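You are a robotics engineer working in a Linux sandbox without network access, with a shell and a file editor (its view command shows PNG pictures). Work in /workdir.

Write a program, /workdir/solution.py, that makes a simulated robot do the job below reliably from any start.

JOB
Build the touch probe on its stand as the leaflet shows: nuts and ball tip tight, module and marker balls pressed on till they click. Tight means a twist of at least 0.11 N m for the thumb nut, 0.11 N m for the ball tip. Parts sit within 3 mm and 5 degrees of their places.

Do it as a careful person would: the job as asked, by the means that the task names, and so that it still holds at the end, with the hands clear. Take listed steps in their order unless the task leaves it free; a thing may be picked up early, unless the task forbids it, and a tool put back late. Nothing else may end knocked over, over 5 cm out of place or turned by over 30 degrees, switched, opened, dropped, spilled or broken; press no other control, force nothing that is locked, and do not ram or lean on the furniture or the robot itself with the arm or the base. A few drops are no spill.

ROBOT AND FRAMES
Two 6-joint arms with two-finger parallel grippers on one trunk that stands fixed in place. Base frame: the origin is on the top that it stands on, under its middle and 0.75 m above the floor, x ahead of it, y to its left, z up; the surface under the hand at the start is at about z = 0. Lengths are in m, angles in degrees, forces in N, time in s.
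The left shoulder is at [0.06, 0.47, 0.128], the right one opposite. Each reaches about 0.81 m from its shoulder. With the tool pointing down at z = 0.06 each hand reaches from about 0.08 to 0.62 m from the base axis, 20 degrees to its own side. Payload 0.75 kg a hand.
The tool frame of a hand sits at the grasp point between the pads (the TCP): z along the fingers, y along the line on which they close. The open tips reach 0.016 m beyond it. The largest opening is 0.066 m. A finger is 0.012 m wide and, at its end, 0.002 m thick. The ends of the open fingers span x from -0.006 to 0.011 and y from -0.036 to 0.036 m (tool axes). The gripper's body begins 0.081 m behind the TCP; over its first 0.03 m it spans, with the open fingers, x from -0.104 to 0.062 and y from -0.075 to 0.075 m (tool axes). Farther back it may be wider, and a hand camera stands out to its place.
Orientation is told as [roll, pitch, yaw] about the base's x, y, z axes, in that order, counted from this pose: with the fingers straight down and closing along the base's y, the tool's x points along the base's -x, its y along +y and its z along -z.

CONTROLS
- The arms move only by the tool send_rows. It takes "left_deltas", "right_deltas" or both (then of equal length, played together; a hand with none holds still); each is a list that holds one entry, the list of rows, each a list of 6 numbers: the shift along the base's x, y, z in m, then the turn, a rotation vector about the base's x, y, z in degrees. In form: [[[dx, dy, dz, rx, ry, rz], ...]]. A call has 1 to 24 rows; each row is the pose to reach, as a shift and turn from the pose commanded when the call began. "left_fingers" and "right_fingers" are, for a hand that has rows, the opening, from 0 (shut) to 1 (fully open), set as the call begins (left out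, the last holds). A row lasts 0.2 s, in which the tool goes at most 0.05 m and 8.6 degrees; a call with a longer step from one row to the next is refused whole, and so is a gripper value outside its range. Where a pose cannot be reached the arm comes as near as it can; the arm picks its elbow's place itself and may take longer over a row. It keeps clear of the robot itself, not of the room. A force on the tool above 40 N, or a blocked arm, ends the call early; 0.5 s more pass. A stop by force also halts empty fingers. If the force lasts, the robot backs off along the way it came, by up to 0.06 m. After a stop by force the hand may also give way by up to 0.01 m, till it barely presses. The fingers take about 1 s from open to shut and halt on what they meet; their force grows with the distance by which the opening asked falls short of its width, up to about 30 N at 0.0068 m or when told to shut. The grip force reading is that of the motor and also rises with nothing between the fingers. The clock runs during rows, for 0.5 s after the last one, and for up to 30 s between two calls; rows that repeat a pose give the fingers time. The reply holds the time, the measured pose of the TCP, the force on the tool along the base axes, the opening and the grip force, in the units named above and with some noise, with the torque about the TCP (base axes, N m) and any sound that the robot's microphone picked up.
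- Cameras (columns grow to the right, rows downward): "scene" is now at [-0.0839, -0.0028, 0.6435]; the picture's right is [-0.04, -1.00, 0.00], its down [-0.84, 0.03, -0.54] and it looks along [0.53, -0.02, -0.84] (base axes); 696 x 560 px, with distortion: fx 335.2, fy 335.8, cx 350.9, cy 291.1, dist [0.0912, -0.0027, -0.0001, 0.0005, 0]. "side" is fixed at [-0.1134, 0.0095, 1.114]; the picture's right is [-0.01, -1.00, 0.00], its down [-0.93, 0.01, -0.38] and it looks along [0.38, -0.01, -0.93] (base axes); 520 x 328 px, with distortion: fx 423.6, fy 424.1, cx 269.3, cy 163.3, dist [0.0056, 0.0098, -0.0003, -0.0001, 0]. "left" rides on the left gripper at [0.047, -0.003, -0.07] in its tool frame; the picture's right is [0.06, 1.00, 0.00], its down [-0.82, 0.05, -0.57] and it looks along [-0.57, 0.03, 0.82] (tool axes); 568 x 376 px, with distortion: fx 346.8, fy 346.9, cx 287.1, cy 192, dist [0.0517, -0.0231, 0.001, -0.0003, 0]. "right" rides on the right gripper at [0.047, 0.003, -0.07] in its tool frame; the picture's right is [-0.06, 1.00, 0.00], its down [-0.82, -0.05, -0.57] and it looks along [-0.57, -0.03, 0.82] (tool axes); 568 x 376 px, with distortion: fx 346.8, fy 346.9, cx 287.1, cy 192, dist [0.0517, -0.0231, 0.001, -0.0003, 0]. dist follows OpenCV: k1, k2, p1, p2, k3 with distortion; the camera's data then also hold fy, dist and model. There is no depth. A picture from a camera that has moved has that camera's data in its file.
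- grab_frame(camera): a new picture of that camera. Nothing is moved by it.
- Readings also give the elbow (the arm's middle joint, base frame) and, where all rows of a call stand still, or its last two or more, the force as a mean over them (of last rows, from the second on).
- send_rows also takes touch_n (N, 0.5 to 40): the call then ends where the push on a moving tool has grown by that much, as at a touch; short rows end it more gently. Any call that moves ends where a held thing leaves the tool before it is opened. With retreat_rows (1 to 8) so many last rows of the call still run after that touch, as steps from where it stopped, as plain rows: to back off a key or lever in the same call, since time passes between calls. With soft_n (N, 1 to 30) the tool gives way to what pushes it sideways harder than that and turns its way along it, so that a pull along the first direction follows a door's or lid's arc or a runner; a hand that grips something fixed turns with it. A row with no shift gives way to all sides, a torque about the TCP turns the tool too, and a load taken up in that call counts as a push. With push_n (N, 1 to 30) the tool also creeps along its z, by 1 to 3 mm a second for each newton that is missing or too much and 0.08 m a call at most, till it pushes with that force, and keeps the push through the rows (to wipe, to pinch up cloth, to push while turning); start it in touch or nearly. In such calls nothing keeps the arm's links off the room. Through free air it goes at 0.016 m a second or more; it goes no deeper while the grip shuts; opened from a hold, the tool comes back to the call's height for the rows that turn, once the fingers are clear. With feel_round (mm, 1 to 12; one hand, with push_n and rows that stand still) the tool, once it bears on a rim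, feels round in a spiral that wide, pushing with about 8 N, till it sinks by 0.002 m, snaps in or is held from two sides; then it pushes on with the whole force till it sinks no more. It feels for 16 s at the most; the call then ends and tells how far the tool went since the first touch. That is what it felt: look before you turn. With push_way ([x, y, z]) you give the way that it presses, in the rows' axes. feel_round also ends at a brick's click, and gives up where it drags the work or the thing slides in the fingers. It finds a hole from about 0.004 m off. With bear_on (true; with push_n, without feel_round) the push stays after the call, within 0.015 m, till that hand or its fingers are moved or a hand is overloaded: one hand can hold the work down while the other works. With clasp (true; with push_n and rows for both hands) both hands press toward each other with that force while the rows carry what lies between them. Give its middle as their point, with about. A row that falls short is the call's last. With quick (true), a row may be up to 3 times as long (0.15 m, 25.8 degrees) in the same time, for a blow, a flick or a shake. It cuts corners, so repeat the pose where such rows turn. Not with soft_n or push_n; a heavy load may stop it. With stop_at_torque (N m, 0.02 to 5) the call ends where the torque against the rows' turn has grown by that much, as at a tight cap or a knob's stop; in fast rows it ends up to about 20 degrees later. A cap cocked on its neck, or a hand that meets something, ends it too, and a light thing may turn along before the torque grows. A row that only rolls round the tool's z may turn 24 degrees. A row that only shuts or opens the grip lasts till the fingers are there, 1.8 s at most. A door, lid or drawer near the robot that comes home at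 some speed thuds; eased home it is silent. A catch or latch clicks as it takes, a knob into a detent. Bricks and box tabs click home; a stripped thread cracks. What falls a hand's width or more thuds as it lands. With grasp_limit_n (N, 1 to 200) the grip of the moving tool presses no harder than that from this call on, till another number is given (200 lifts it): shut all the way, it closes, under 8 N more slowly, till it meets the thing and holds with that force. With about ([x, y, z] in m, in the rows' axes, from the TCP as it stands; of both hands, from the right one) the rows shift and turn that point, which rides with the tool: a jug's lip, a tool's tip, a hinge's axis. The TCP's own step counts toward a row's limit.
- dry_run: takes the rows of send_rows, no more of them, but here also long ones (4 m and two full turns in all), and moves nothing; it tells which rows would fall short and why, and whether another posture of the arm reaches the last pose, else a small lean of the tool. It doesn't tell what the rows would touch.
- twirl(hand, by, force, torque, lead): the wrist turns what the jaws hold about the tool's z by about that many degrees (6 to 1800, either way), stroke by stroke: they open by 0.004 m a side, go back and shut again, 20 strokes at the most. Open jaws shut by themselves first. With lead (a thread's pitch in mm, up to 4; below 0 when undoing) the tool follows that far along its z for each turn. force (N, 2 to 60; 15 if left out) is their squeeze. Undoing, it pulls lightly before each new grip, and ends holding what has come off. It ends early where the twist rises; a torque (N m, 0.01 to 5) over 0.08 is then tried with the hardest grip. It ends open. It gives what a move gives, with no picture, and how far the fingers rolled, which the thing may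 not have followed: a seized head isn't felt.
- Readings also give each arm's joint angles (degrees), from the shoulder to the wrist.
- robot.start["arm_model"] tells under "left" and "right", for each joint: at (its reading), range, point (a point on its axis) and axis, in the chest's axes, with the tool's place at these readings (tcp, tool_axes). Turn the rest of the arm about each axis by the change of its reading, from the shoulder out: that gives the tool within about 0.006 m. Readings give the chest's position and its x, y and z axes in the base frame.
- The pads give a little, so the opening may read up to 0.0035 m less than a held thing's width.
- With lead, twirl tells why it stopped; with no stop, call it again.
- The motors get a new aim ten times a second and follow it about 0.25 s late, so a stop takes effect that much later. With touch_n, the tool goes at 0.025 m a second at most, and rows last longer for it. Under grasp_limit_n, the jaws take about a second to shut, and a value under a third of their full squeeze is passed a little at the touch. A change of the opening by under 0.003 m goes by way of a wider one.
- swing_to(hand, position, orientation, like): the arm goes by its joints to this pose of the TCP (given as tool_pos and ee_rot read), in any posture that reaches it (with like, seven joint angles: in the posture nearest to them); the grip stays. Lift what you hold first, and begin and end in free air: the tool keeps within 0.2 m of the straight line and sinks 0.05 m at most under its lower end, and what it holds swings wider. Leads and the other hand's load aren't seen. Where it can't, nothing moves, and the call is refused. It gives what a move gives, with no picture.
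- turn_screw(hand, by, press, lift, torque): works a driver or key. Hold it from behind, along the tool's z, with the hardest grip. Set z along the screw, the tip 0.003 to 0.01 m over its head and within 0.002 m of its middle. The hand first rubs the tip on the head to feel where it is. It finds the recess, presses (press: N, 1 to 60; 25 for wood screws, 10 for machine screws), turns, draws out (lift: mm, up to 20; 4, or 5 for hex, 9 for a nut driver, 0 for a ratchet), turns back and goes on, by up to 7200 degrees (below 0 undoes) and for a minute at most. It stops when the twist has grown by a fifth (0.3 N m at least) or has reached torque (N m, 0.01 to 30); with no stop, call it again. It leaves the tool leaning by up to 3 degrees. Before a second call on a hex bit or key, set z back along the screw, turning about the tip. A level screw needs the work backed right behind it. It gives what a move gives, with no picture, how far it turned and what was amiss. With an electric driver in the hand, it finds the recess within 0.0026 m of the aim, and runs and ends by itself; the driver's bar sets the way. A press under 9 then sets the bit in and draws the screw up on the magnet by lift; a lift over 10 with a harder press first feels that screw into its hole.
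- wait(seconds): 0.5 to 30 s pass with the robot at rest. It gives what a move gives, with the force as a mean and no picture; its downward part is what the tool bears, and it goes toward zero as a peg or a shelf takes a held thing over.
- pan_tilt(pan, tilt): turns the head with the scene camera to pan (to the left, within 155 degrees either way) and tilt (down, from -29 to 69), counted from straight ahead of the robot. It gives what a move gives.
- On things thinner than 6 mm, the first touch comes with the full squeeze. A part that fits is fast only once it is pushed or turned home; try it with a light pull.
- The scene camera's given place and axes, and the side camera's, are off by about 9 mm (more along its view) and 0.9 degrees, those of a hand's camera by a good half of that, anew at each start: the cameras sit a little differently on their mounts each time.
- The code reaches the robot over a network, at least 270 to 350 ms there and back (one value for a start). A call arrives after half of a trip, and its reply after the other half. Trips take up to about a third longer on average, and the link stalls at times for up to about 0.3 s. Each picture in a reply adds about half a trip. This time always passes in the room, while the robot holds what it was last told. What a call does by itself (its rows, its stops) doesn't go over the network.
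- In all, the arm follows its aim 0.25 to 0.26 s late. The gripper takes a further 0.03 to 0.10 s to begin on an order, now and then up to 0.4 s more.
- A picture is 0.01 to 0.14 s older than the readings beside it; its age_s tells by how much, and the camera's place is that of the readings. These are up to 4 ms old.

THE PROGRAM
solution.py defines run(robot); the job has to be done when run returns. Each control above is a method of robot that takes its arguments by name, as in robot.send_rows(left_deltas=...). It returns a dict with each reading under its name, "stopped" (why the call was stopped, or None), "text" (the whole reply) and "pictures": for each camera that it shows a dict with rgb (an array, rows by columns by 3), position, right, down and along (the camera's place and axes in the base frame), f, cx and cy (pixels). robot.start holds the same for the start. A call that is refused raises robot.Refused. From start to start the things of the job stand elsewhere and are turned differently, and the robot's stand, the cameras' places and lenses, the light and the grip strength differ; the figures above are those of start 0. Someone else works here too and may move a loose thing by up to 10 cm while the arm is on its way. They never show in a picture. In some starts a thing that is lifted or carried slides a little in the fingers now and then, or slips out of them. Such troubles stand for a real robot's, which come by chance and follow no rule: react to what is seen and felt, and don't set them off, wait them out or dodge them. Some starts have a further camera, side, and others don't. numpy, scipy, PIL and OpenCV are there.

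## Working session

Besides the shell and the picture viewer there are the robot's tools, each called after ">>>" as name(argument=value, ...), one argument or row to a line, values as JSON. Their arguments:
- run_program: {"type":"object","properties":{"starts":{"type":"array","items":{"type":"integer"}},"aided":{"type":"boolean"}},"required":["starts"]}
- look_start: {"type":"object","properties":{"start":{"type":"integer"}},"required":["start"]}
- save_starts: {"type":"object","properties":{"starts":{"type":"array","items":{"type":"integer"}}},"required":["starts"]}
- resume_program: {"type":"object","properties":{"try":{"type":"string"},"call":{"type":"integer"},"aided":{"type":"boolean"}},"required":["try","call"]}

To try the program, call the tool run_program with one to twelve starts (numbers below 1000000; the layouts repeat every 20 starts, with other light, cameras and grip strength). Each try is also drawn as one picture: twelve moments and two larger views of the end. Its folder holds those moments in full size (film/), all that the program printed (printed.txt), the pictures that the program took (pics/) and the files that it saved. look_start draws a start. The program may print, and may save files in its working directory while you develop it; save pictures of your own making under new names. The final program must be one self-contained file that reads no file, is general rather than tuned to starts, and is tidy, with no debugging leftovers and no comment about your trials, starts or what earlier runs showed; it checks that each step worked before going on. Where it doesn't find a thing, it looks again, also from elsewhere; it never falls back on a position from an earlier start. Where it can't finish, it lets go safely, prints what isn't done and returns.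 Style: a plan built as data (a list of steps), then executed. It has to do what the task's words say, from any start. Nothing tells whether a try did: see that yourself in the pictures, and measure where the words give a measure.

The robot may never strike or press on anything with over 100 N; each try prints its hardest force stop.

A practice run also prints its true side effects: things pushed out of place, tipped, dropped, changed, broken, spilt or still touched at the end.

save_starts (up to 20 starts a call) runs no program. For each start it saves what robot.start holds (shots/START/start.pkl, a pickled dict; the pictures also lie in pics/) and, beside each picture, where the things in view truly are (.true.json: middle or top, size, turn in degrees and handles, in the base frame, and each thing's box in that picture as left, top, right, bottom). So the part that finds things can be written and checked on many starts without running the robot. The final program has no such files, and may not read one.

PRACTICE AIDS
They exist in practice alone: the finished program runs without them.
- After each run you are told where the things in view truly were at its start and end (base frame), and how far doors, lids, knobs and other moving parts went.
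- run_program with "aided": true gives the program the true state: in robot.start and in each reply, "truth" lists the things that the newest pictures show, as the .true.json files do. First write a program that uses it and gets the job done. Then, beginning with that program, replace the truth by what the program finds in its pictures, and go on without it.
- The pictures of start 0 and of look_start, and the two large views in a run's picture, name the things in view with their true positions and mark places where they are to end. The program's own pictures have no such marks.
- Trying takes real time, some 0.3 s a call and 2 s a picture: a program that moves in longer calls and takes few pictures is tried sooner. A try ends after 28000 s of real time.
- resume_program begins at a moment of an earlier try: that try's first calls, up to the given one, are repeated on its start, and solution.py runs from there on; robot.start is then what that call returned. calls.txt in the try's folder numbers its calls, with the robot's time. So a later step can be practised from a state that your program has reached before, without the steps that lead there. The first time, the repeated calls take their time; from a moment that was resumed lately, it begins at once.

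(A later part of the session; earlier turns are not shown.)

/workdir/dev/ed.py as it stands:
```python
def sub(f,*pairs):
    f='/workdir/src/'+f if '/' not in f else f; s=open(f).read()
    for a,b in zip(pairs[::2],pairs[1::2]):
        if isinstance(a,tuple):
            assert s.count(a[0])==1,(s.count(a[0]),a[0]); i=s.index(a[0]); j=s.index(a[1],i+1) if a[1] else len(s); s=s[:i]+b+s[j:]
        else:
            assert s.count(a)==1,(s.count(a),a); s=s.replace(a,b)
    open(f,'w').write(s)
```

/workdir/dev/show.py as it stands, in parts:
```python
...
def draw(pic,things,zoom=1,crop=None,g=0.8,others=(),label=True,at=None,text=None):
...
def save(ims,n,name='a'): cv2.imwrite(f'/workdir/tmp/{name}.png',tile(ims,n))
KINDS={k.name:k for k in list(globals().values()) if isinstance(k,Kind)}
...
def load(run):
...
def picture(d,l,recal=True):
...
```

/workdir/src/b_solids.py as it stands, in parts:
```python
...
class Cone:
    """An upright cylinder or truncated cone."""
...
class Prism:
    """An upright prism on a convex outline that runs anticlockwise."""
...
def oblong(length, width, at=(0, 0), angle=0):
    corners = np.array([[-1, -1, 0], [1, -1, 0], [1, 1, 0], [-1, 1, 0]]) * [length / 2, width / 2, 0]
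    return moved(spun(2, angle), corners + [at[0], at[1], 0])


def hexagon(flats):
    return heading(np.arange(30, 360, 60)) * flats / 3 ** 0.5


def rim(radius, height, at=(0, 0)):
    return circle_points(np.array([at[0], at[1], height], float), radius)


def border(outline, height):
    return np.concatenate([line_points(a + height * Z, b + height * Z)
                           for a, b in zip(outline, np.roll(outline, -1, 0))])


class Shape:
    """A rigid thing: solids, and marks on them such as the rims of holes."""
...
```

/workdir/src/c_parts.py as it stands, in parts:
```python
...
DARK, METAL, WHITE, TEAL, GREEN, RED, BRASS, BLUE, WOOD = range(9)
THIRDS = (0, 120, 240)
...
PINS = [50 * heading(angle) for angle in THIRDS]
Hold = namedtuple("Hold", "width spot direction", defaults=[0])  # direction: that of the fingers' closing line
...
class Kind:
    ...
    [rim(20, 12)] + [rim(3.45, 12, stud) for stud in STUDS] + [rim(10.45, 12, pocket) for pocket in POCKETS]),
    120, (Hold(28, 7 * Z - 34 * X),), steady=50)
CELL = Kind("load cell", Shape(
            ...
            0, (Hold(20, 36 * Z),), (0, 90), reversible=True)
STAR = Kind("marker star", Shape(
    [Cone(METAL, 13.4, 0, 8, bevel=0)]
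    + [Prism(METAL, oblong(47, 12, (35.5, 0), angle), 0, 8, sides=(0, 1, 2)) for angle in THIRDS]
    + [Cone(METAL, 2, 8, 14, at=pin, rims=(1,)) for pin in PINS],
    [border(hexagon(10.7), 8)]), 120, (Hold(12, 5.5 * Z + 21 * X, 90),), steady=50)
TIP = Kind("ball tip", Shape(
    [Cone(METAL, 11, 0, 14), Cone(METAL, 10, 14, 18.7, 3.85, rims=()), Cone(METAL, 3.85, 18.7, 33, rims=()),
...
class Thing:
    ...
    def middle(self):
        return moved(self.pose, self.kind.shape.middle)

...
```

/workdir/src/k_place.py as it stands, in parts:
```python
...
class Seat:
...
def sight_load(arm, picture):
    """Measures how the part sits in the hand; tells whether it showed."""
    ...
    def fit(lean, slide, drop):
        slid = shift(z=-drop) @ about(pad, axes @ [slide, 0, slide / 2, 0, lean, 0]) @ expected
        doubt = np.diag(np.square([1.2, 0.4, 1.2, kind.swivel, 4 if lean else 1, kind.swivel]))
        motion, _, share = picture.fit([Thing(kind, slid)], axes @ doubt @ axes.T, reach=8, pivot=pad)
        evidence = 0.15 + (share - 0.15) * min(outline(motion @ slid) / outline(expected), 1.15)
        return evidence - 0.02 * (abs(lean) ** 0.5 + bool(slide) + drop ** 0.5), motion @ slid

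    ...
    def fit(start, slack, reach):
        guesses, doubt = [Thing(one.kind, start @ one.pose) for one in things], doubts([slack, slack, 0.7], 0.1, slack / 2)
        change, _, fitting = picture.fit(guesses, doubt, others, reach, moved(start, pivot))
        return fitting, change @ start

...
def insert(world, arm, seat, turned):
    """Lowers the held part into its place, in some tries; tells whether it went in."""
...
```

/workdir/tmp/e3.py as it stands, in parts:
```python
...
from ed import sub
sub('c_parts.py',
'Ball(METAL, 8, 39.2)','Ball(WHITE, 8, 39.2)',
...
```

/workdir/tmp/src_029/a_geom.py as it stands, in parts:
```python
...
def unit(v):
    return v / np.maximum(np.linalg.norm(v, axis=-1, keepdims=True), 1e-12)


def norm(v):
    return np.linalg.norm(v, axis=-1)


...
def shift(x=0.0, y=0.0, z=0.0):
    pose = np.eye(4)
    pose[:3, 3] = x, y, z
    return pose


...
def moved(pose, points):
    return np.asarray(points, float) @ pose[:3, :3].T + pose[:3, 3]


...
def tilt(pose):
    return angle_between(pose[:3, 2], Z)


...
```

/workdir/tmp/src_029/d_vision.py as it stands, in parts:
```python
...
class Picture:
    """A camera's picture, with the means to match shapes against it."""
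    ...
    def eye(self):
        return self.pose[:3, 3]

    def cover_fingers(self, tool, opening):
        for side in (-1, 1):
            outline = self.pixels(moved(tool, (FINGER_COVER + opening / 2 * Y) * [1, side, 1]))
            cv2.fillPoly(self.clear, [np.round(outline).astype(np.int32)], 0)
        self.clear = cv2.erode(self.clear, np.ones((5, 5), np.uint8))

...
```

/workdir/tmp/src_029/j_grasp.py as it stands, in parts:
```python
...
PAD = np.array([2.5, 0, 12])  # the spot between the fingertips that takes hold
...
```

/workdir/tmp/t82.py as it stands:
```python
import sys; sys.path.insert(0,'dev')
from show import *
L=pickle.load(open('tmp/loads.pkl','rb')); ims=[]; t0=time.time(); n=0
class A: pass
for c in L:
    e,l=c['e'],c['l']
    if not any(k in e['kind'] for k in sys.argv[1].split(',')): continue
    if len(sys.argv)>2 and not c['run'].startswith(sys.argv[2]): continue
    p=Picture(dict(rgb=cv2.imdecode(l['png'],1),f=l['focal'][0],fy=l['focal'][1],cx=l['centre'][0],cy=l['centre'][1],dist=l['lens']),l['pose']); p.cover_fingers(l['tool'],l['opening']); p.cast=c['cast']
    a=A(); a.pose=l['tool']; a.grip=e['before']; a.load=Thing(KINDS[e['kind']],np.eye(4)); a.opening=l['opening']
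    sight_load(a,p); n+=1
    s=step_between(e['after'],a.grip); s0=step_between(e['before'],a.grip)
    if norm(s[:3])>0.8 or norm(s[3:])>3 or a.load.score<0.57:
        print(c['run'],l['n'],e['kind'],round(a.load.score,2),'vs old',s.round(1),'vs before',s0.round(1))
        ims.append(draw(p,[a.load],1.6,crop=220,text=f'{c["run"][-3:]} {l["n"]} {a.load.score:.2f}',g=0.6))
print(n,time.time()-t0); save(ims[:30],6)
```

View /workdir/tmp/a.png

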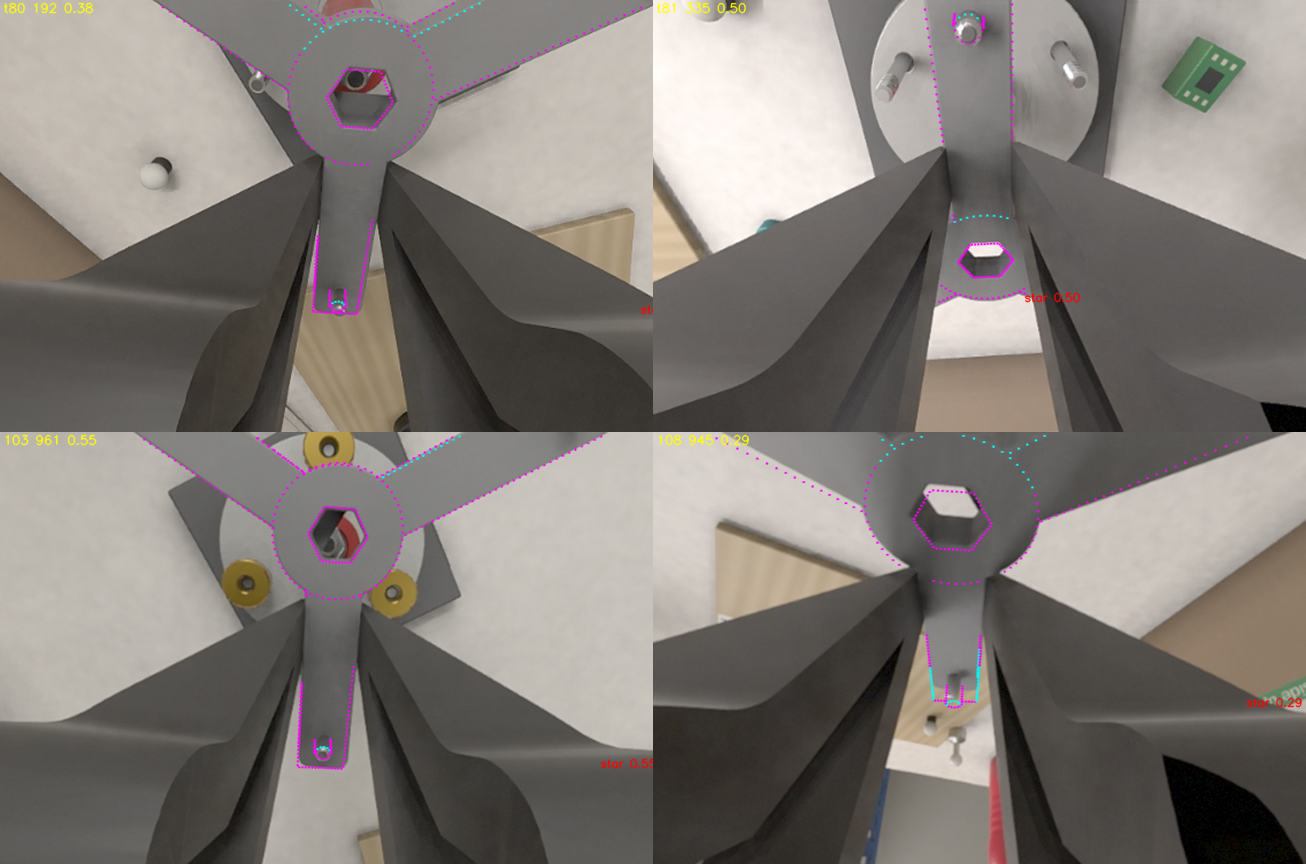

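```bash
cd /workdir && cat > tmp/t85.py <<'E'
import sys; sys.path.insert(0,'dev')
from show import *
L=pickle.load(open('tmp/loads.pkl','rb'))
def cases(name,count=16):
    out=[]
    C=[c for c in L if name in c['e']['kind']]
    for c in C[::max(1,len(C)//count)]:
        e,l=c['e'],c['l']
        p=Picture(dict(rgb=cv2.imdecode(l['png'],1),f=l['focal'][0],fy=l['focal'][1],cx=l['centre'][0],cy=l['centre'][1],dist=l['lens']),l['pose']); p.cover_fingers(l['tool'],l['opening']); p.cast=c['cast']
        out.append([p,l['tool']@e['before'],l['tool']])
    return out
def star(hub,w,L,hx,h,bev,pr,ph):
    return Kind("s", Shape([Cone(METAL, hub, 0, h, bevel=bev)]
    + [Prism(METAL, oblong(L-10, w, (L/2+5, 0), angle), 0, h, sides=(0, 1, 2)) for angle in THIRDS]
    + [Cone(METAL, pr, h, ph, at=pin, rims=(1,)) for pin in PINS],[border(hexagon(hx), h)]))
def value(k,C,keep=False):
    s=[]
    for c in C:
        p,pose,tool=c
        axes=np.kron(np.eye(2),tool[:3,:3]); D=axes@np.diag(np.square([1.5,1,1.5,1,3,1]))@axes.T
        m,_,sh=p.fit([Thing(k,pose)],D,reach=10 if keep else 5,pivot=moved(tool,PAD)); s.append(sh)
        if keep: c[1]=m@pose
    return np.array(s)
def tune(make,x,steps,C,rounds=2):
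    x=np.array(x,float)
    for r in range(rounds):
        value(make(*x),C,True); value(make(*x),C,True); best=value(make(*x),C).mean(); print(x,best)
        for i,st in enumerate(steps):
            for sg in (1,-1):
                while st:
                    y=x.copy(); y[i]+=sg*st/(1+r); v=value(make(*y),C).mean()
                    if v<=best+1e-4: break
                    x,best=y,v
    print(x,best,value(make(*x),C))
if __name__=='__main__':
    tune(star,[13.8,12,59,10.7,8,0.4,2,14],[.3,.3,.6,.3,.4,0,.2,.6],cases('star',24),3)
E
time python tmp/t85.py
```

```text
[13.8 12.  59.  10.7  8.   0.4  2.  14. ] 0.63220741469372
[13.8 12.3 59.  10.7  7.2  0.4  1.6 13.4] 0.6792473647720533
[13.8 12.6 59.  10.7  7.2  0.4  1.6 13.4] 0.692336818583487
[14.1  12.7  59.   10.7   7.2   0.4   1.67 13.4 ] 0.7078409813890129 [0.84 0.68 0.63 0.65 0.68 0.48 0.76 0.73 0.67 0.65 0.66 0.78 0.64 0.8  0.7  0.71 0.73 0.73 0.74 0.66 0.73 0.76 0.74 0.72 0.69 0.82 0.76]
real	0m36.068s
user	0m35.646s
sys	0m0.226s
```

```bash
cd /workdir && python - <<'E'
import json,glob
seen=set()
for f in glob.glob('shots/0/pics/*.true.json'):
    j=json.load(open(f)); j=j if isinstance(j,list) else j.get('things',j)
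    for t in j:
        if t['name'] not in seen: seen.add(t['name']); print(t['name'],t.get('size'))
E
cat > tmp/t86.py <<'E'
import sys; sys.path.insert(0,'tmp')
from t85 import *
C=cases('star',24)
for x in ([14,13,59,10.7,8,.4,2,14],[14,12.6,59,10.7,8,.4,2,14],[14.2,12.8,59,10.7,8,.4,2,14],[14.2,12.8,59,10.7,8,.4,1.7,14],[14.2,12.8,59,10.9,8,.4,1.7,14],[14.2,12.8,58,10.7,8,.4,1.7,14],[14.2,12.8,60,10.7,8,.4,1.7,14],[14.2,12.8,59,10.7,8,.4,1.7,15]):
    k=star(*x); value(k,C,True); value(k,C,True); print(x,value(k,C).mean())
E
python tmp/t86.py
```

```text
sensor ring [0.096, 0.095, 0.012]
load cell [0.02, 0.02, 0.014]
tool plate [0.096, 0.095, 0.093]
spring bush [0.016, 0.015, 0.01]
probe stem [0.021, 0.02, 0.055]
marker star [0.107, 0.093, 0.014]
amplifier module [0.026, 0.02, 0.023]
thumb nut [0.02, 0.019, 0.015]
ball tip [0.022, 0.021, 0.047]
marker ball [0.016, 0.016, 0.023]
[14, 13, 59, 10.7, 8, 0.4, 2, 14] 0.6348222236690728
[14, 12.6, 59, 10.7, 8, 0.4, 2, 14] 0.6700078243979462
[14.2, 12.8, 59, 10.7, 8, 0.4, 2, 14] 0.6823378409267483
[14.2, 12.8, 59, 10.7, 8, 0.4, 1.7, 14] 0.6910012030759872
[14.2, 12.8, 59, 10.9, 8, 0.4, 1.7, 14] 0.6943442114468235
[14.2, 12.8, 58, 10.7, 8, 0.4, 1.7, 14] 0.7050147535872034
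[14.2, 12.8, 60, 10.7, 8, 0.4, 1.7, 14] 0.6983007386960202
[14.2, 12.8, 59, 10.7, 8, 0.4, 1.7, 15] 0.7043639582220945
```

```bash
cd /workdir && python - <<'E'
import sys; sys.path.insert(0,'dev')
from ed import sub
sub('c_parts.py',("STAR = Kind","TIP = Kind"),'''STAR = Kind("marker star", Shape(
    [Cone(METAL, 14.2, 0, 8, bevel=0.4)]
    + [Prism(METAL, oblong(48, 12.8, (34, 0), angle), 0, 8, sides=(0, 1, 2)) for angle in THIRDS]
    + [Cone(METAL, 1.8, 8, 14.4, at=pin, rims=(1,)) for pin in PINS],
    [border(hexagon(10.8), 8)]), 120, (Hold(13, 5.5 * Z + 22 * X, 90),), (0, 180), 50)
''',"120, (Hold(28, 7 * Z - 34 * X),), steady=50)","120, (Hold(28, 7 * Z - 34 * X),), (0, 180), 50)")
E
python tmp/t82.py star | cut -c1-150;  python tmp/t82.py nut,cell,bush,tip,stem,ring,module | cut -c1-150
```

```text
024_start40 963 marker star 0.65 vs old [-0.9 -0.1  1.   0.2 -2.7  0. ] vs before [-0.9 -0.2 -1.1  0.4 -7.7 -0.2]
024_start46 831 marker star 0.7 vs old [-0.7  0.2  2.9 -0.4 -0.  -0.2] vs before [ 0.6  0.3  1.1 -0.3 -0.5  1.1]
024_start49 909 marker star 0.57 vs old [-0.6 -0.2  1.1  0.3 -0.8 -0.3] vs before [-0.2 -0.2  2.2  0.4  0.2 -0. ]
024_start49 915 marker star 0.47 vs old [-1.4 -0.   1.7 -0.2 -2.2 -0. ] vs before [-1.8 -0.1 -1.9 -0.3 -9.2  0.2]
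024_start49 921 marker star 0.54 vs old [-1.5 -0.2  1.8  0.1 -1.8  0.2] vs before [-2.4 -0.2 -1.7  0.  -9.1  0.2]
024_start49 929 marker star 0.57 vs old [-2.1 -0.   2.3 -0.1 -2.5 -0.1] vs before [ -1.9   0.1  -2.9  -0.1 -10.5  -0.4]
024_start49 970 marker star 0.73 vs old [-0.5 -0.2  1.   0.4 -0.6 -0.1] vs before [-0.1 -0.4  1.1  0.3  0.1  0.5]
027_start80 192 marker star 0.64 vs old [ 0.4  0.6 -1.   0.1  0.2  0.2] vs before [ 0.6  0.5 -2.2  0.1  0.3  1. ]
027_start81 263 marker star 0.66 vs old [ 0.6  0.2 -0.9 -0.2 -0.6 -0.4] vs before [ 0.4  0.  -2.1 -0.   0.3 -0.2]
027_start81 291 marker star 0.64 vs old [ 0.7  0.1 -1.2 -0.2 -0.3 -0.5] vs before [ 1.3 -0.2 -2.   0.1  0.3 -0.8]
027_start81 335 marker star 0.61 vs old [-3.4 -0.1  2.3 -0.3 -1.3 -0.1] vs before [-0.5  0.1  2.5 -0.3 -0.4 -0. ]
027_start85 188 marker star 0.52 vs old [-0.2 -0.1  1.5  0.3  0.4 -0.2] vs before [-0.2  0.1  1.9  0.1  0.1  0.1]
027_start88 190 marker star 0.47 vs old [-0.6  0.   1.2  0.4 -0.7 -0.5] vs before [-1.1 -0.2  0.8  0.5 -0.5 -0.6]
027_start92 215 marker star 0.68 vs old [ 0.9  0.  -0.5 -0.2  0.9 -0.1] vs before [ 0.9 -0.  -1.3 -0.4 -0.1 -0.3]
027_start92 233 marker star 0.73 vs old [ 0.2 -0.1  1.1 -0.4  0.5 -0. ] vs before [ 1.1  0.2 -1.2 -0.4  0.2  0.1]
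027_start99 189 marker star 0.69 vs old [-1.1  0.1  1.3 -0.1 -1.7 -0. ] vs before [ 0.2 -0.   0.8  0.  -0.5 -0.2]
027_start99 201 marker star 0.63 vs old [-1.2  0.1  1.1 -0.2 -2.8  0. ] vs before [-0.7 -0.  -1.4 -0.1 -6.4  0. ]
027_start99 213 marker star 0.67 vs old [-0.9 -0.1  0.8 -0.1 -1.2 -0.1] vs before [-1.1 -0.1 -2.7 -0.1 -9.4  0.3]
029_start101 945 marker star 0.69 vs old [-1.2 -0.   2.6  0.1 -0.9 -0. ] vs before [-0.8 -0.1  1.   0.3  0.9 -0.4]
029_start103 943 marker star 0.59 vs old [ 0.3  0.1  0.9 -0.4  0.9 -0.2] vs before [ 0.9 -0.1 -0.1  0.   0.   0.4]
029_start103 961 marker star 0.66 vs old [ 0.3  0.1  1.1 -1.   1.4 -0.4] vs before [ 1.   0.1 -0.6 -0.7  0.9 -0.4]
029_start108 945 marker star 0.33 vs old [-0.  -0.   0.8 -0.4  0.2  0.2] vs before [-0.  -0.   0.8 -0.4  0.2  0.2]
029_start108 949 marker star 0.37 vs old [-0.1 -0.3  0.5 -0.   1.2 -0.5] vs before [ 0.1 -0.   0.6 -0.4  1.   0.1]
029_start108 975 marker star 0.67 vs old [-2.4  0.   2.5 -0.6  0.5 -0.1] vs before [ 0.3 -0.   2.2 -0.4  0.5  0.3]
029_start115 906 marker star 0.84 vs old [-1.7 -0.   2.1  0.1 -2.2  0.2] vs before [-0.9 -0.2  1.8  0.  -0.8  0.2]
27 16.58798384666443
024_start40 207 load cell 0.49 vs old [-0.  0.  0. -0. -0. -0.] vs before [ 1.3  0.2  0.1 -0.1 10.4  0. ]
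024_start40 935 probe stem 0.5 vs old [-0. -0.  0.  0. -0. -0.] vs before [ 0.  -0.1  0.8  0.  -0.1 -0. ]
024_start46 344 thumb nut 0.71 vs old [ 1.5  0.1 -1.3 -0.1  7.8  0. ] vs before [ 1.1  0.1 -0.4 -0.   7.4  0. ]
024_start54 257 load cell 0.51 vs old [ 0. -0.  0.  0.  0.  0.] vs before [-0.1 -0.1  0.8  0.   0.4 -0. ]
024_start54 374 load cell 0.54 vs old [-0.  0.  0. -0.  0. -0.] vs before [ 1.3 -0.1 -0.6 -0.  12.1  0. ]
024_start54 429 load cell 0.56 vs old [ 0.  -0.  -0.   0.1 -0.   0.1] vs before [ 2.8 -0.1 -0.7  0.2 19.5 -0. ]
024_start54 435 load cell 0.46 vs old [-0.  0.  0. -0. -0.  0.] vs before [ 4.1 -0.   1.1 -0.  13.3  0. ]
024_start54 441 load cell 0.48 vs old [ 0. -0. -0. -0.  0. -0.] vs before [-0.1  0.  -0.5 -0.   0.2  0. ]
024_start58 143 amplifier module 0.37 vs old [ 8.  -0.1 -5.3 -0.  36.8 -0. ] vs before [ 8.  -0.1 -5.3 -0.  36.8 -0. ]
024_start58 147 amplifier module 0.37 vs old [-0.1 -0.  -3.9  0.1 11.8  0.1] vs before [ 8.  -0.1 -5.2  0.1 36.8 -0.1]
024_start58 519 spring bush 0.71 vs old [ 1.6 -0.   0.8  0.1 11.4  0.1] vs before [-0.3  0.1  0.4  0.1 -0.4  0. ]
026_start65 372 thumb nut 0.52 vs old [-0.   0.   0.   0.  -0.  -0.1] vs before [-3.9 -0.2 -2.1  0.1  0.   0.1]
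026_start65 379 thumb nut 0.55 vs old [ 0. -0. -0.  0.  0.  0.] vs before [-0.9  0.2 -1.   0.   0.1 -0. ]
026_start65 401 thumb nut 0.51 vs old [ -2.   -0.1  -1.4   0.1 -10.9   0.1] vs before [-0.8 -0.   0.8  0.1  0.1  0. ]
026_start67 287 load cell 0.43 vs old [ 3.   0.1  7.1  0.1 23.4 -0. ] vs before [-1.  -0.1  5.4  0.1  0.3  0. ]
026_start67 291 load cell 0.51 vs old [-0.  0.  0. -0. -0.  0.] vs before [-0.   0.1 -0.  -0.  -0.2 -0. ]
026_start67 300 load cell 0.51 vs old [-0. -0.  0. -0.  0.  0.] vs before [ 0.   0.  -0.1 -0.  -0.1 -0. ]
026_start67 308 load cell 0.49 vs old [-1.9  0.   4.4 -0.1  0.  -0. ] vs before [-1.9  0.   4.3 -0.  -0.  -0. ]
026_start73 199 load cell 0.74 vs old [0.4 0.  1.3 0.  7.4 0.1] vs before [-0.6 -0.   0.8 -0.  -0.3 -0. ]
026_start75 121 amplifier module 0.7 vs old [-1.1  0.1  1.8  0.   7.3 -0.2] vs before [-0.8  0.   2.  -0.   8.   0.1]
026_start75 131 amplifier module 0.69 vs old [-1.1  0.1  1.8  0.1  7.  -0.2] vs before [-1.   0.   1.8  0.1  7.3 -0.1]
026_start75 140 amplifier module 0.7 vs old [-1.   0.1  1.8  0.1  6.8 -0.2] vs before [-1.1  0.1  1.8  0.1  7.  -0.1]
027_start81 206 probe stem 0.48 vs old [ 0.   0.   0.1 -0.1  0.1  0. ] vs before [ 0.1  0.5  0.7 -0.3 -0.2 -0. ]
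029_start101 206 load cell 0.69 vs old [ 1.2 -0.   0.7 -0.   8.3  0. ] vs before [-0.8  0.   1.8 -0.1 -0.5 -0. ]
029_start101 219 load cell 0.71 vs old [ 1.3 -0.1  1.1 -0.   9.3  0. ] vs before [ 2.5  0.1  1.7 -0.1  9.4 -0. ]
029_start101 292 load cell 0.52 vs old [-0. -0.  0.  0. -0.  0.] vs before [ 0.1 -0.1 -0.2 -0.   0.7 -0. ]
029_start105 242 sensor ring 0.49 vs old [ 0. -0. -0.  0.  0. -0.] vs before [-0.2 -0.8  0.2  0.2 -0.7  0.4]
029_start108 905 probe stem 0.49 vs old [-0.  -0.  -0.   0.  -0.   0.1] vs before [ 0.6 -0.2  0.3  0.1  0.2 -0. ]
029_start113 184 load cell 0.88 vs old [-0.8 -0.  -0.8  0.1 -6.   0.1] vs before [-0.4 -0.  -0.7  0.1 -6.1  0.1]
029_start115 879 probe stem 0.54 vs old [ 0.  -0.   0.   0.1  0.  -0.1] vs before [ 0.7  0.2  1.   0.2 -0.1  0. ]
301 74.72282552719116
```

View /workdir/tmp/a.png

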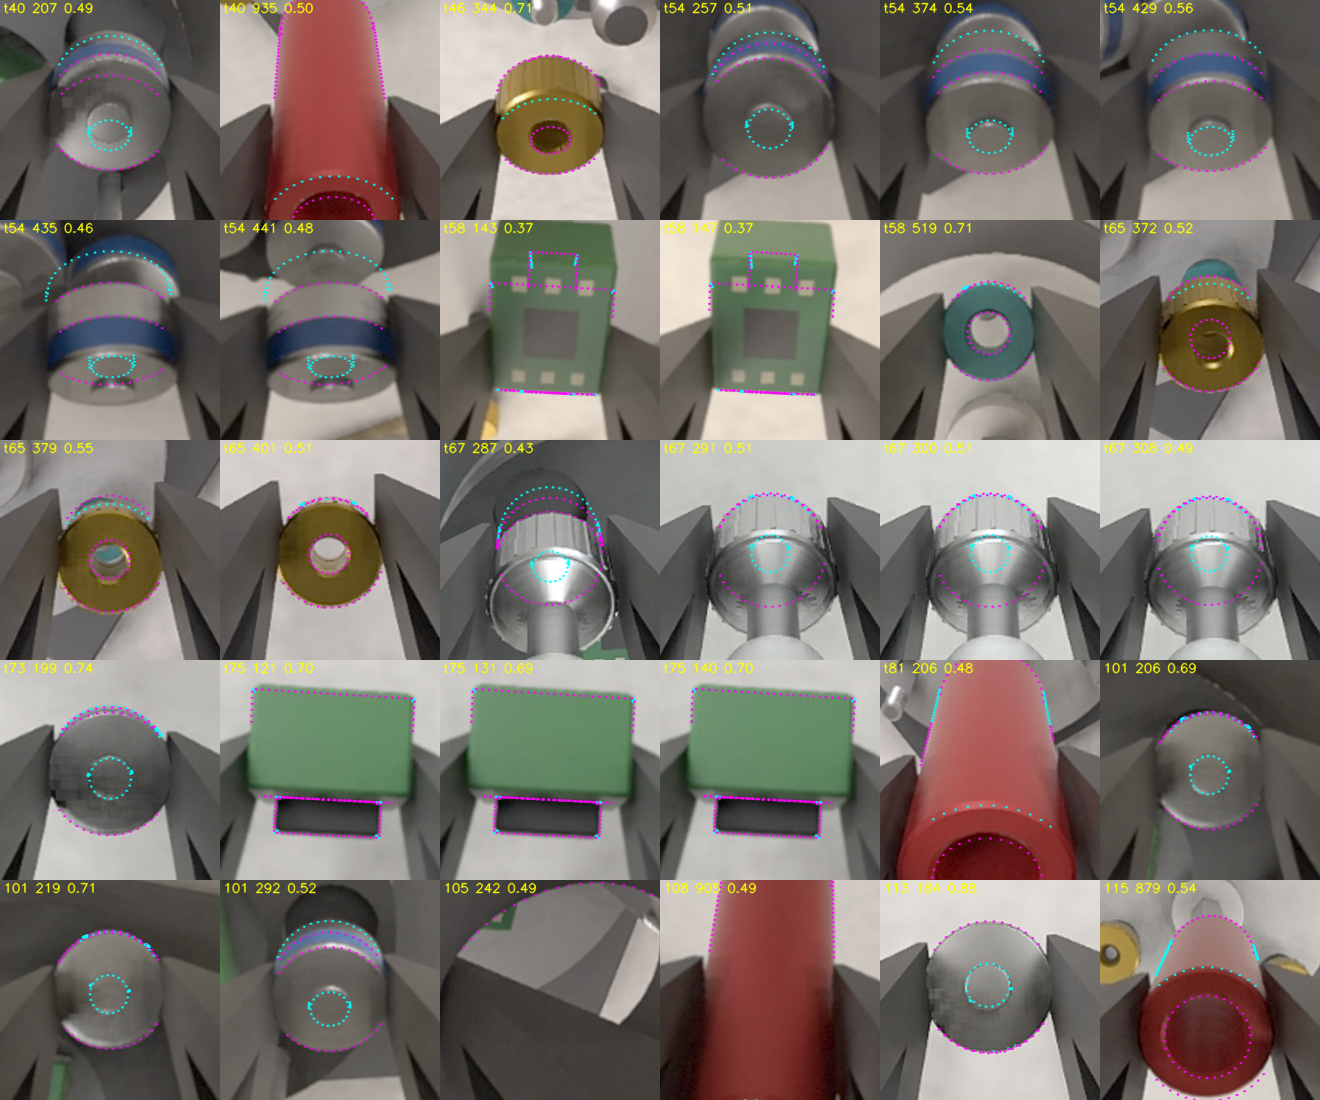

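```bash
cd /workdir && cat > tmp/t81.py <<'E'
import sys; sys.path.insert(0,'dev')
from show import *
out=[]
for run in sorted(glob.glob('runs/02[4679]*')+glob.glob('runs/03*')):
    run=run[5:]
    try: d=load(run)
    except Exception as e: continue
    calls={l['n']:l for l in d['log'] if l['what']=='call'}; first=True
    for e in d['log']:
        if e['what']=='note' and e['text'].startswith('pick_up'): first=True
        if e['what']=='load':
            l=[l for l in d['looks'] if l['n']==e['n']][-1]; p=picture(d,l,False)
            mid=moved(l['tool']@e['before'],KINDS[e['kind']].shape.middle)
            T=[t for t in calls[l['n']]['r'].get('truth') or [] if t['name']==e['kind'] and norm(1000*np.array(t['centre'])-mid)<25]
            out.append(dict(run=run,e=e,l=l,cast=p.cast,true=T[0] if T else None,first=first)); first=False
pickle.dump(out,open('tmp/loads.pkl','wb')); print(len(out))
E
python tmp/t81.py; cat > tmp/t87.py <<'E'
import sys; sys.path.insert(0,'dev')
from show import *
L=pickle.load(open('tmp/loads.pkl','rb')); ims=[]; R={}
class A: pass
for c in L:
    e,l=c['e'],c['l']
    if not c['true'] or not c['first'] or not any(k in e['kind'] for k in sys.argv[1].split(',')): continue
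    p=Picture(dict(rgb=cv2.imdecode(l['png'],1),f=l['focal'][0],fy=l['focal'][1],cx=l['centre'][0],cy=l['centre'][1],dist=l['lens']),l['pose']); p.cover_fingers(l['tool'],l['opening']); p.cast=c['cast']
    a=A(); a.pose=l['tool']; a.grip=e['before']; a.load=Thing(KINDS[e['kind']],np.eye(4)); a.opening=l['opening']
    sight_load(a,p); tt=c['true'].get('tilt',0); k=a.load.kind
    if k.reversible: tt=min(tt,180-tt)
    f=lambda g:(min(tilt(l['tool']@g),180-tilt(l['tool']@g)) if k.reversible else tilt(l['tool']@g))-tt
    z=lambda g:(Thing(k,l['tool']@g).top+Thing(k,l['tool']@g).bottom)/2-1000*c['true']['centre'][2]
    row=[f(e['before']),f(e['after']),f(a.grip),z(e['before']),z(e['after']),z(a.grip),a.load.score]
    if abs(row[0])>40: continue
    R.setdefault(k.name,[]).append(row)
    if max(abs(row[0]),abs(row[2]))>3.5 or abs(row[5])>3 or a.load.score<.45:
        print(c['run'][-3:],l['n'],k.name[-4:],f"lean {180-tilt(e['before']):.0f} true {tt}",np.round(row,1))
        ims.append(draw(p,[a.load],1.6,crop=220,text=f'{c["run"][-3:]} {l["n"]} {a.load.score:.2f}',g=0.6))
for k,v in R.items(): v=np.array(v); print(k,len(v),'tilt rms',np.sqrt((v[:,:3]**2).mean(0)),'z mean',v[:,3:6].mean(0),'sd',v[:,3:6].std(0),'score',np.percentile(v[:,6],[0,10,50]))
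save(ims[:30],6)
E
python tmp/t87.py ' ' | cut -c1-170
```

```text
749
t40 207 cell lean 0 true 0 [ 0.4 10.8 10.8 -1.  -1.8 -1.8  0.5]
t40 935 stem lean 10 true 1 [-0.4 -0.5 -0.6  4.4  3.7  3.7  0.5]
t40 963 star lean 0 true 8 [-7.3 -3.4 -0.6  1.9  3.2  1.5  0.6]
t46 344  nut lean 10 true 0 [0.6 1.  6.8 1.2 0.4 1.5 0.7]
t46 803 stem lean 0 true 3 [-2.7 -1.4 -1.4  4.6  3.5  3.5  0.7]
t46 831 star lean 20 true 6 [-4.  -3.7 -3.6  1.9  4.4  1.2  0.7]
t49 884 stem lean 0 true 4 [-2.6 -1.4 -1.4  6.2  6.   6.   0.7]
t54 429 cell lean 0 true 0 [ 0.7 18.9 18.9 15.  14.3 14.3  0.6]
t75 121 dule lean 130 true 90 [ 0.2 -0.4 -7.7 -0.7 -0.6 -0.8  0.7]
t80 159 stem lean 10 true 1 [-0.8 -0.6 -0.5  4.9  3.4  3.4  0.7]
t80 488 ball lean 0 true 4 [-3.6 17.6  7.9 -1.6 -0.7 -0.6  0.5]
t80 519 ball lean 0 true 0 [ 0.2 11.4 11.5  1.2 -0.2 -0.2  0.6]
t81 206 stem lean 0 true 1 [-0.5 -0.8 -0.7  4.5  3.8  3.8  0.5]
t88 190 star lean 0 true 6 [-5.5 -5.4 -5.1  3.2  3.6  2.2  0.5]
101 206 cell lean 20 true 1 [-0.6  7.9 -0.2  5.7  3.5  3.7  0.7]
101 914 stem lean 0 true 1 [-0.2 -0.6 -0.6  3.2  3.5  3.5  0.6]
103 943 star lean 20 true 5 [-4.9 -4.  -4.9  0.2  1.4  0.7  0.6]
108 721  nut lean 0 true 1 [-0.3  6.1  5.9  1.6  1.7  1.7  0.6]
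108 905 stem lean 19 true 1 [-0.8 -0.6 -0.6  3.4  3.   3.   0.5]
108 945 star lean 20 true 4 [-3.8 -3.8 -3.5  1.5  1.5  0.8  0.3]
113 184 cell lean 30 true 0 [0.2 0.3 6.2 1.6 1.7 1.6 0.9]
113 677  nut lean 0 true 0 [0.3 0.5 0.5 4.3 3.7 3.7 0.6]
115 428 bush lean 140 true 2 [-1.3  6.6  6.6 -0.3 -0.5 -0.5  0.8]
115 879 stem lean 10 true 1 [ 0.1  0.  -0.   7.5  6.7  6.7  0.5]
115 1032 ball lean 20 true 7 [-6.6 25.2 -4.7 -0.9 -0.8 -0.5  0.5]
115 1207 ball lean 0 true 5 [-4.6  7.  -4.4 -0.7 -0.2  0.2  0.6]
amplifier module 24 tilt rms [0.64 0.56 1.68] z mean [-0.88 -0.95 -0.96] sd [0.92 0.42 0.42] score [0.7  0.76 0.81]
sensor ring 21 tilt rms [0.48 0.49 0.49] z mean [0.93 0.34 0.34] sd [1.24 0.31 0.31] score [0.74 0.75 0.79]
load cell 63 tilt rms [0.54 2.99 2.92] z mean [1.84 1.71 1.71] sd [1.95 1.77 1.78] score [0.49 0.65 0.76]
tool plate 18 tilt rms [0.5  0.47 0.46] z mean [1.02 0.37 0.28] sd [2.09 0.46 0.45] score [0.55 0.62 0.69]
spring bush 33 tilt rms [1.07 2.3  1.58] z mean [0.71 0.71 0.71] sd [1.21 0.89 0.89] score [0.67 0.7  0.74]
thumb nut 29 tilt rms [0.57 1.29 1.78] z mean [1.56 1.21 1.24] sd [1.18 0.97 0.96] score [0.57 0.6  0.68]
probe stem 16 tilt rms [1.14 0.86 0.85] z mean [3.5  2.9  2.89] sd [1.96 1.83 1.83] score [0.48 0.5  0.69]
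marker star 19 tilt rms [2.76 2.17 2.04] z mean [1.21 1.73 0.79] sd [2.46 2.28 1.07] score [0.33 0.51 0.66]
ball tip 17 tilt rms [0.56 0.6  0.61] z mean [-0.08 -0.3  -0.3 ] sd [1.4  0.71 0.71] score [0.63 0.66 0.71]
marker ball 24 tilt rms [2.26 9.81 3.2 ] z mean [-0.79 -0.43 -0.44] sd [1.03 0.41 0.63] score [0.52 0.57 0.74]
```

```bash
cd /workdir && cat > tmp/t88.py <<'E'
import sys; sys.path.insert(0,'dev')
from show import *
L=pickle.load(open('tmp/loads.pkl','rb'))
def cases(name,count=30):
    out=[]
    for c in L:
        e,l=c['e'],c['l']
        if name not in e['kind'] or not c['true'] or not c['first']: continue
        p=Picture(dict(rgb=cv2.imdecode(l['png'],1),f=l['focal'][0],fy=l['focal'][1],cx=l['centre'][0],cy=l['centre'][1],dist=l['lens']),l['pose']); p.cover_fingers(l['tool'],l['opening']); p.cast=c['cast']
        t=Thing(KINDS[e['kind']],l['tool']@e['before']); z=1000*c['true']['centre'][2]+0.3
        if tilt(t.pose)>3 or abs(t.middle[2]-z)>6 or c['true'].get('tilt',0)%180>5 and c['true'].get('tilt',0)<175: continue
        ray=unit(t.middle-p.eye); out.append([p,shift(*(ray*(z-t.middle[2])/ray[2]*[.6,.6,1]))@t.pose,l['tool'],z])
    return out[::max(1,len(out)//count)]
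def value(k,C,keep=False):
    s=[]
    for c in C:
        p,pose,tool,z=c
        axes=np.kron(np.eye(2),tool[:3,:3]); D=axes@np.diag(np.square([1.2,.5,1.2,.5,.5,.5]))@axes.T
        m,_,sh=p.fit([Thing(k,pose)],D,reach=7 if keep else 4,pivot=moved(tool,PAD)); s.append((sh,moved(m@pose,HALF*Z)[2]-z))
        if keep: c[1]=m@pose
    s=np.array(s); b=np.clip(s[:,1]-np.median(s[:,1]),-1,1).mean()+np.median(s[:,1]); return s[:,0].mean()-0.03*b*b,s[:,0].mean(),b,s[:,1].std()
def tune(make,x,steps,C,rounds=2):
    x=np.array(x,float); K=lambda x:Kind('k',make(*x))
    for r in range(rounds):
        value(K(x),C,True); best=value(K(x),C); print(x,np.round(best,3))
        for i,st in enumerate(steps):
            for sg in (1,-1):
                while st:
                    y=x.copy(); y[i]+=sg*st/(1+r); v=value(K(y),C)
                    if v[0]<=best[0]+5e-4: break
                    x,best=y,v
    print(x,np.round(best,3))
    return [draw(c[0],[Thing(K(x),c[1])],2,crop=260,g=.6) for c in C[:10:2]]
M=dict(
cell=(7,lambda r,b0,b1,lo,hi,top,br,bt:Shape([Cone(METAL,r,0,lo,rims=(0,),bevel=b0),Cone(BLUE,r,lo,hi,rims=(0,),bevel=0),Cone(METAL,r,hi,top,rims=(1,),bevel=b1),Cone(METAL,br,top,bt,rims=(1,))],creases=1,faint=(0,3)),[10,.25,.25,6,10.3,11.7,3.4,14],[.1,.15,.15,.4,0,.4,.15,.4]),
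nut=(7.5,lambda r,b,lo,top,hr,cr:Shape([Cone(BRASS,cr,0,lo,rims=(0,)),Cone(BRASS,r,lo,top,bevel=b)],[rim(hr,0),rim(hr,top)]),[10,.25,4,15,3.5,6.8],[.1,.12,.4,.3,.1,0]),
stem=(27.5,lambda r,b,hr,top:Shape([Cone(RED,r,0,top,bevel=b)],[rim(hr,0),rim(hr,top)]),[10.25,.25,6,55],[.1,.12,.15,0]),
bush=(5,lambda r,b,hr:Shape([Cone(TEAL,r,0,10,bevel=b)],[rim(hr,0),rim(hr,10)]),[8,.25,3.4],[.08,.12,.1]),
module=(11.5,lambda a,b,lo,ca,cb:Shape([Prism(GREEN,oblong(a,b),lo,22.9),Prism(DARK,oblong(7.8,18),0,lo)],[border(oblong(ca,cb),23)]),[19.7,25.7,6.1,9.2,9.8],[.2,.2,.4,.3,.3]))
ims=[]
for n in sys.argv[1:]:
    HALF,make,x,st=M[n]; C=cases(n); print(n,len(C)); ims+=tune(make,x,st,C)
save(ims,5)
E
time python tmp/t88.py cell nut stem bush module
```

```text
cell 31
[10.    0.25  0.25  6.   10.3  11.7   3.4  14.  ] [0.7  0.74 1.17 0.49]
[10.2   0.25  0.25  6.   10.3  11.7   3.55 14.  ] [ 0.76  0.76 -0.09  0.47]
[10.2   0.25  0.25  5.8  10.3  11.7   3.55 14.  ] [ 0.76  0.76 -0.13  0.47]
nut 29
[10.    0.25  4.   15.    3.5   6.8 ] [0.68 0.69 0.17 0.51]
[10.1   0.25  4.4  14.7   3.4   6.8 ] [0.76 0.76 0.38 0.64]
[10.15  0.25  4.4  14.7   3.4   6.8 ] [0.77 0.77 0.12 0.62]
stem 15
[10.25  0.25  6.   55.  ] [0.74 0.78 1.13 0.73]
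[10.45  0.13  6.   55.  ] [0.83 0.83 0.12 0.4 ]
[10.4   0.07  6.08 55.  ] [ 0.83  0.83 -0.06  0.39]
bush 32
[8.   0.25 3.4 ] [0.73 0.73 0.4  0.68]
[8.08 0.25 3.3 ] [ 0.77  0.77 -0.05  0.78]
[8.08 0.25 3.35] [ 0.77  0.77 -0.1   0.77]
module 22
[19.7 25.7  6.1  9.2  9.8] [ 0.73  0.78 -1.21  0.47]
[19.7 25.1  6.1  9.2  9.8] [ 0.79  0.8  -0.42  0.59]
[19.6  25.1   6.1   9.05  9.8 ] [ 0.8   0.8  -0.25  0.57]
real	0m33.174s
user	0m32.846s
sys	0m0.276s
```

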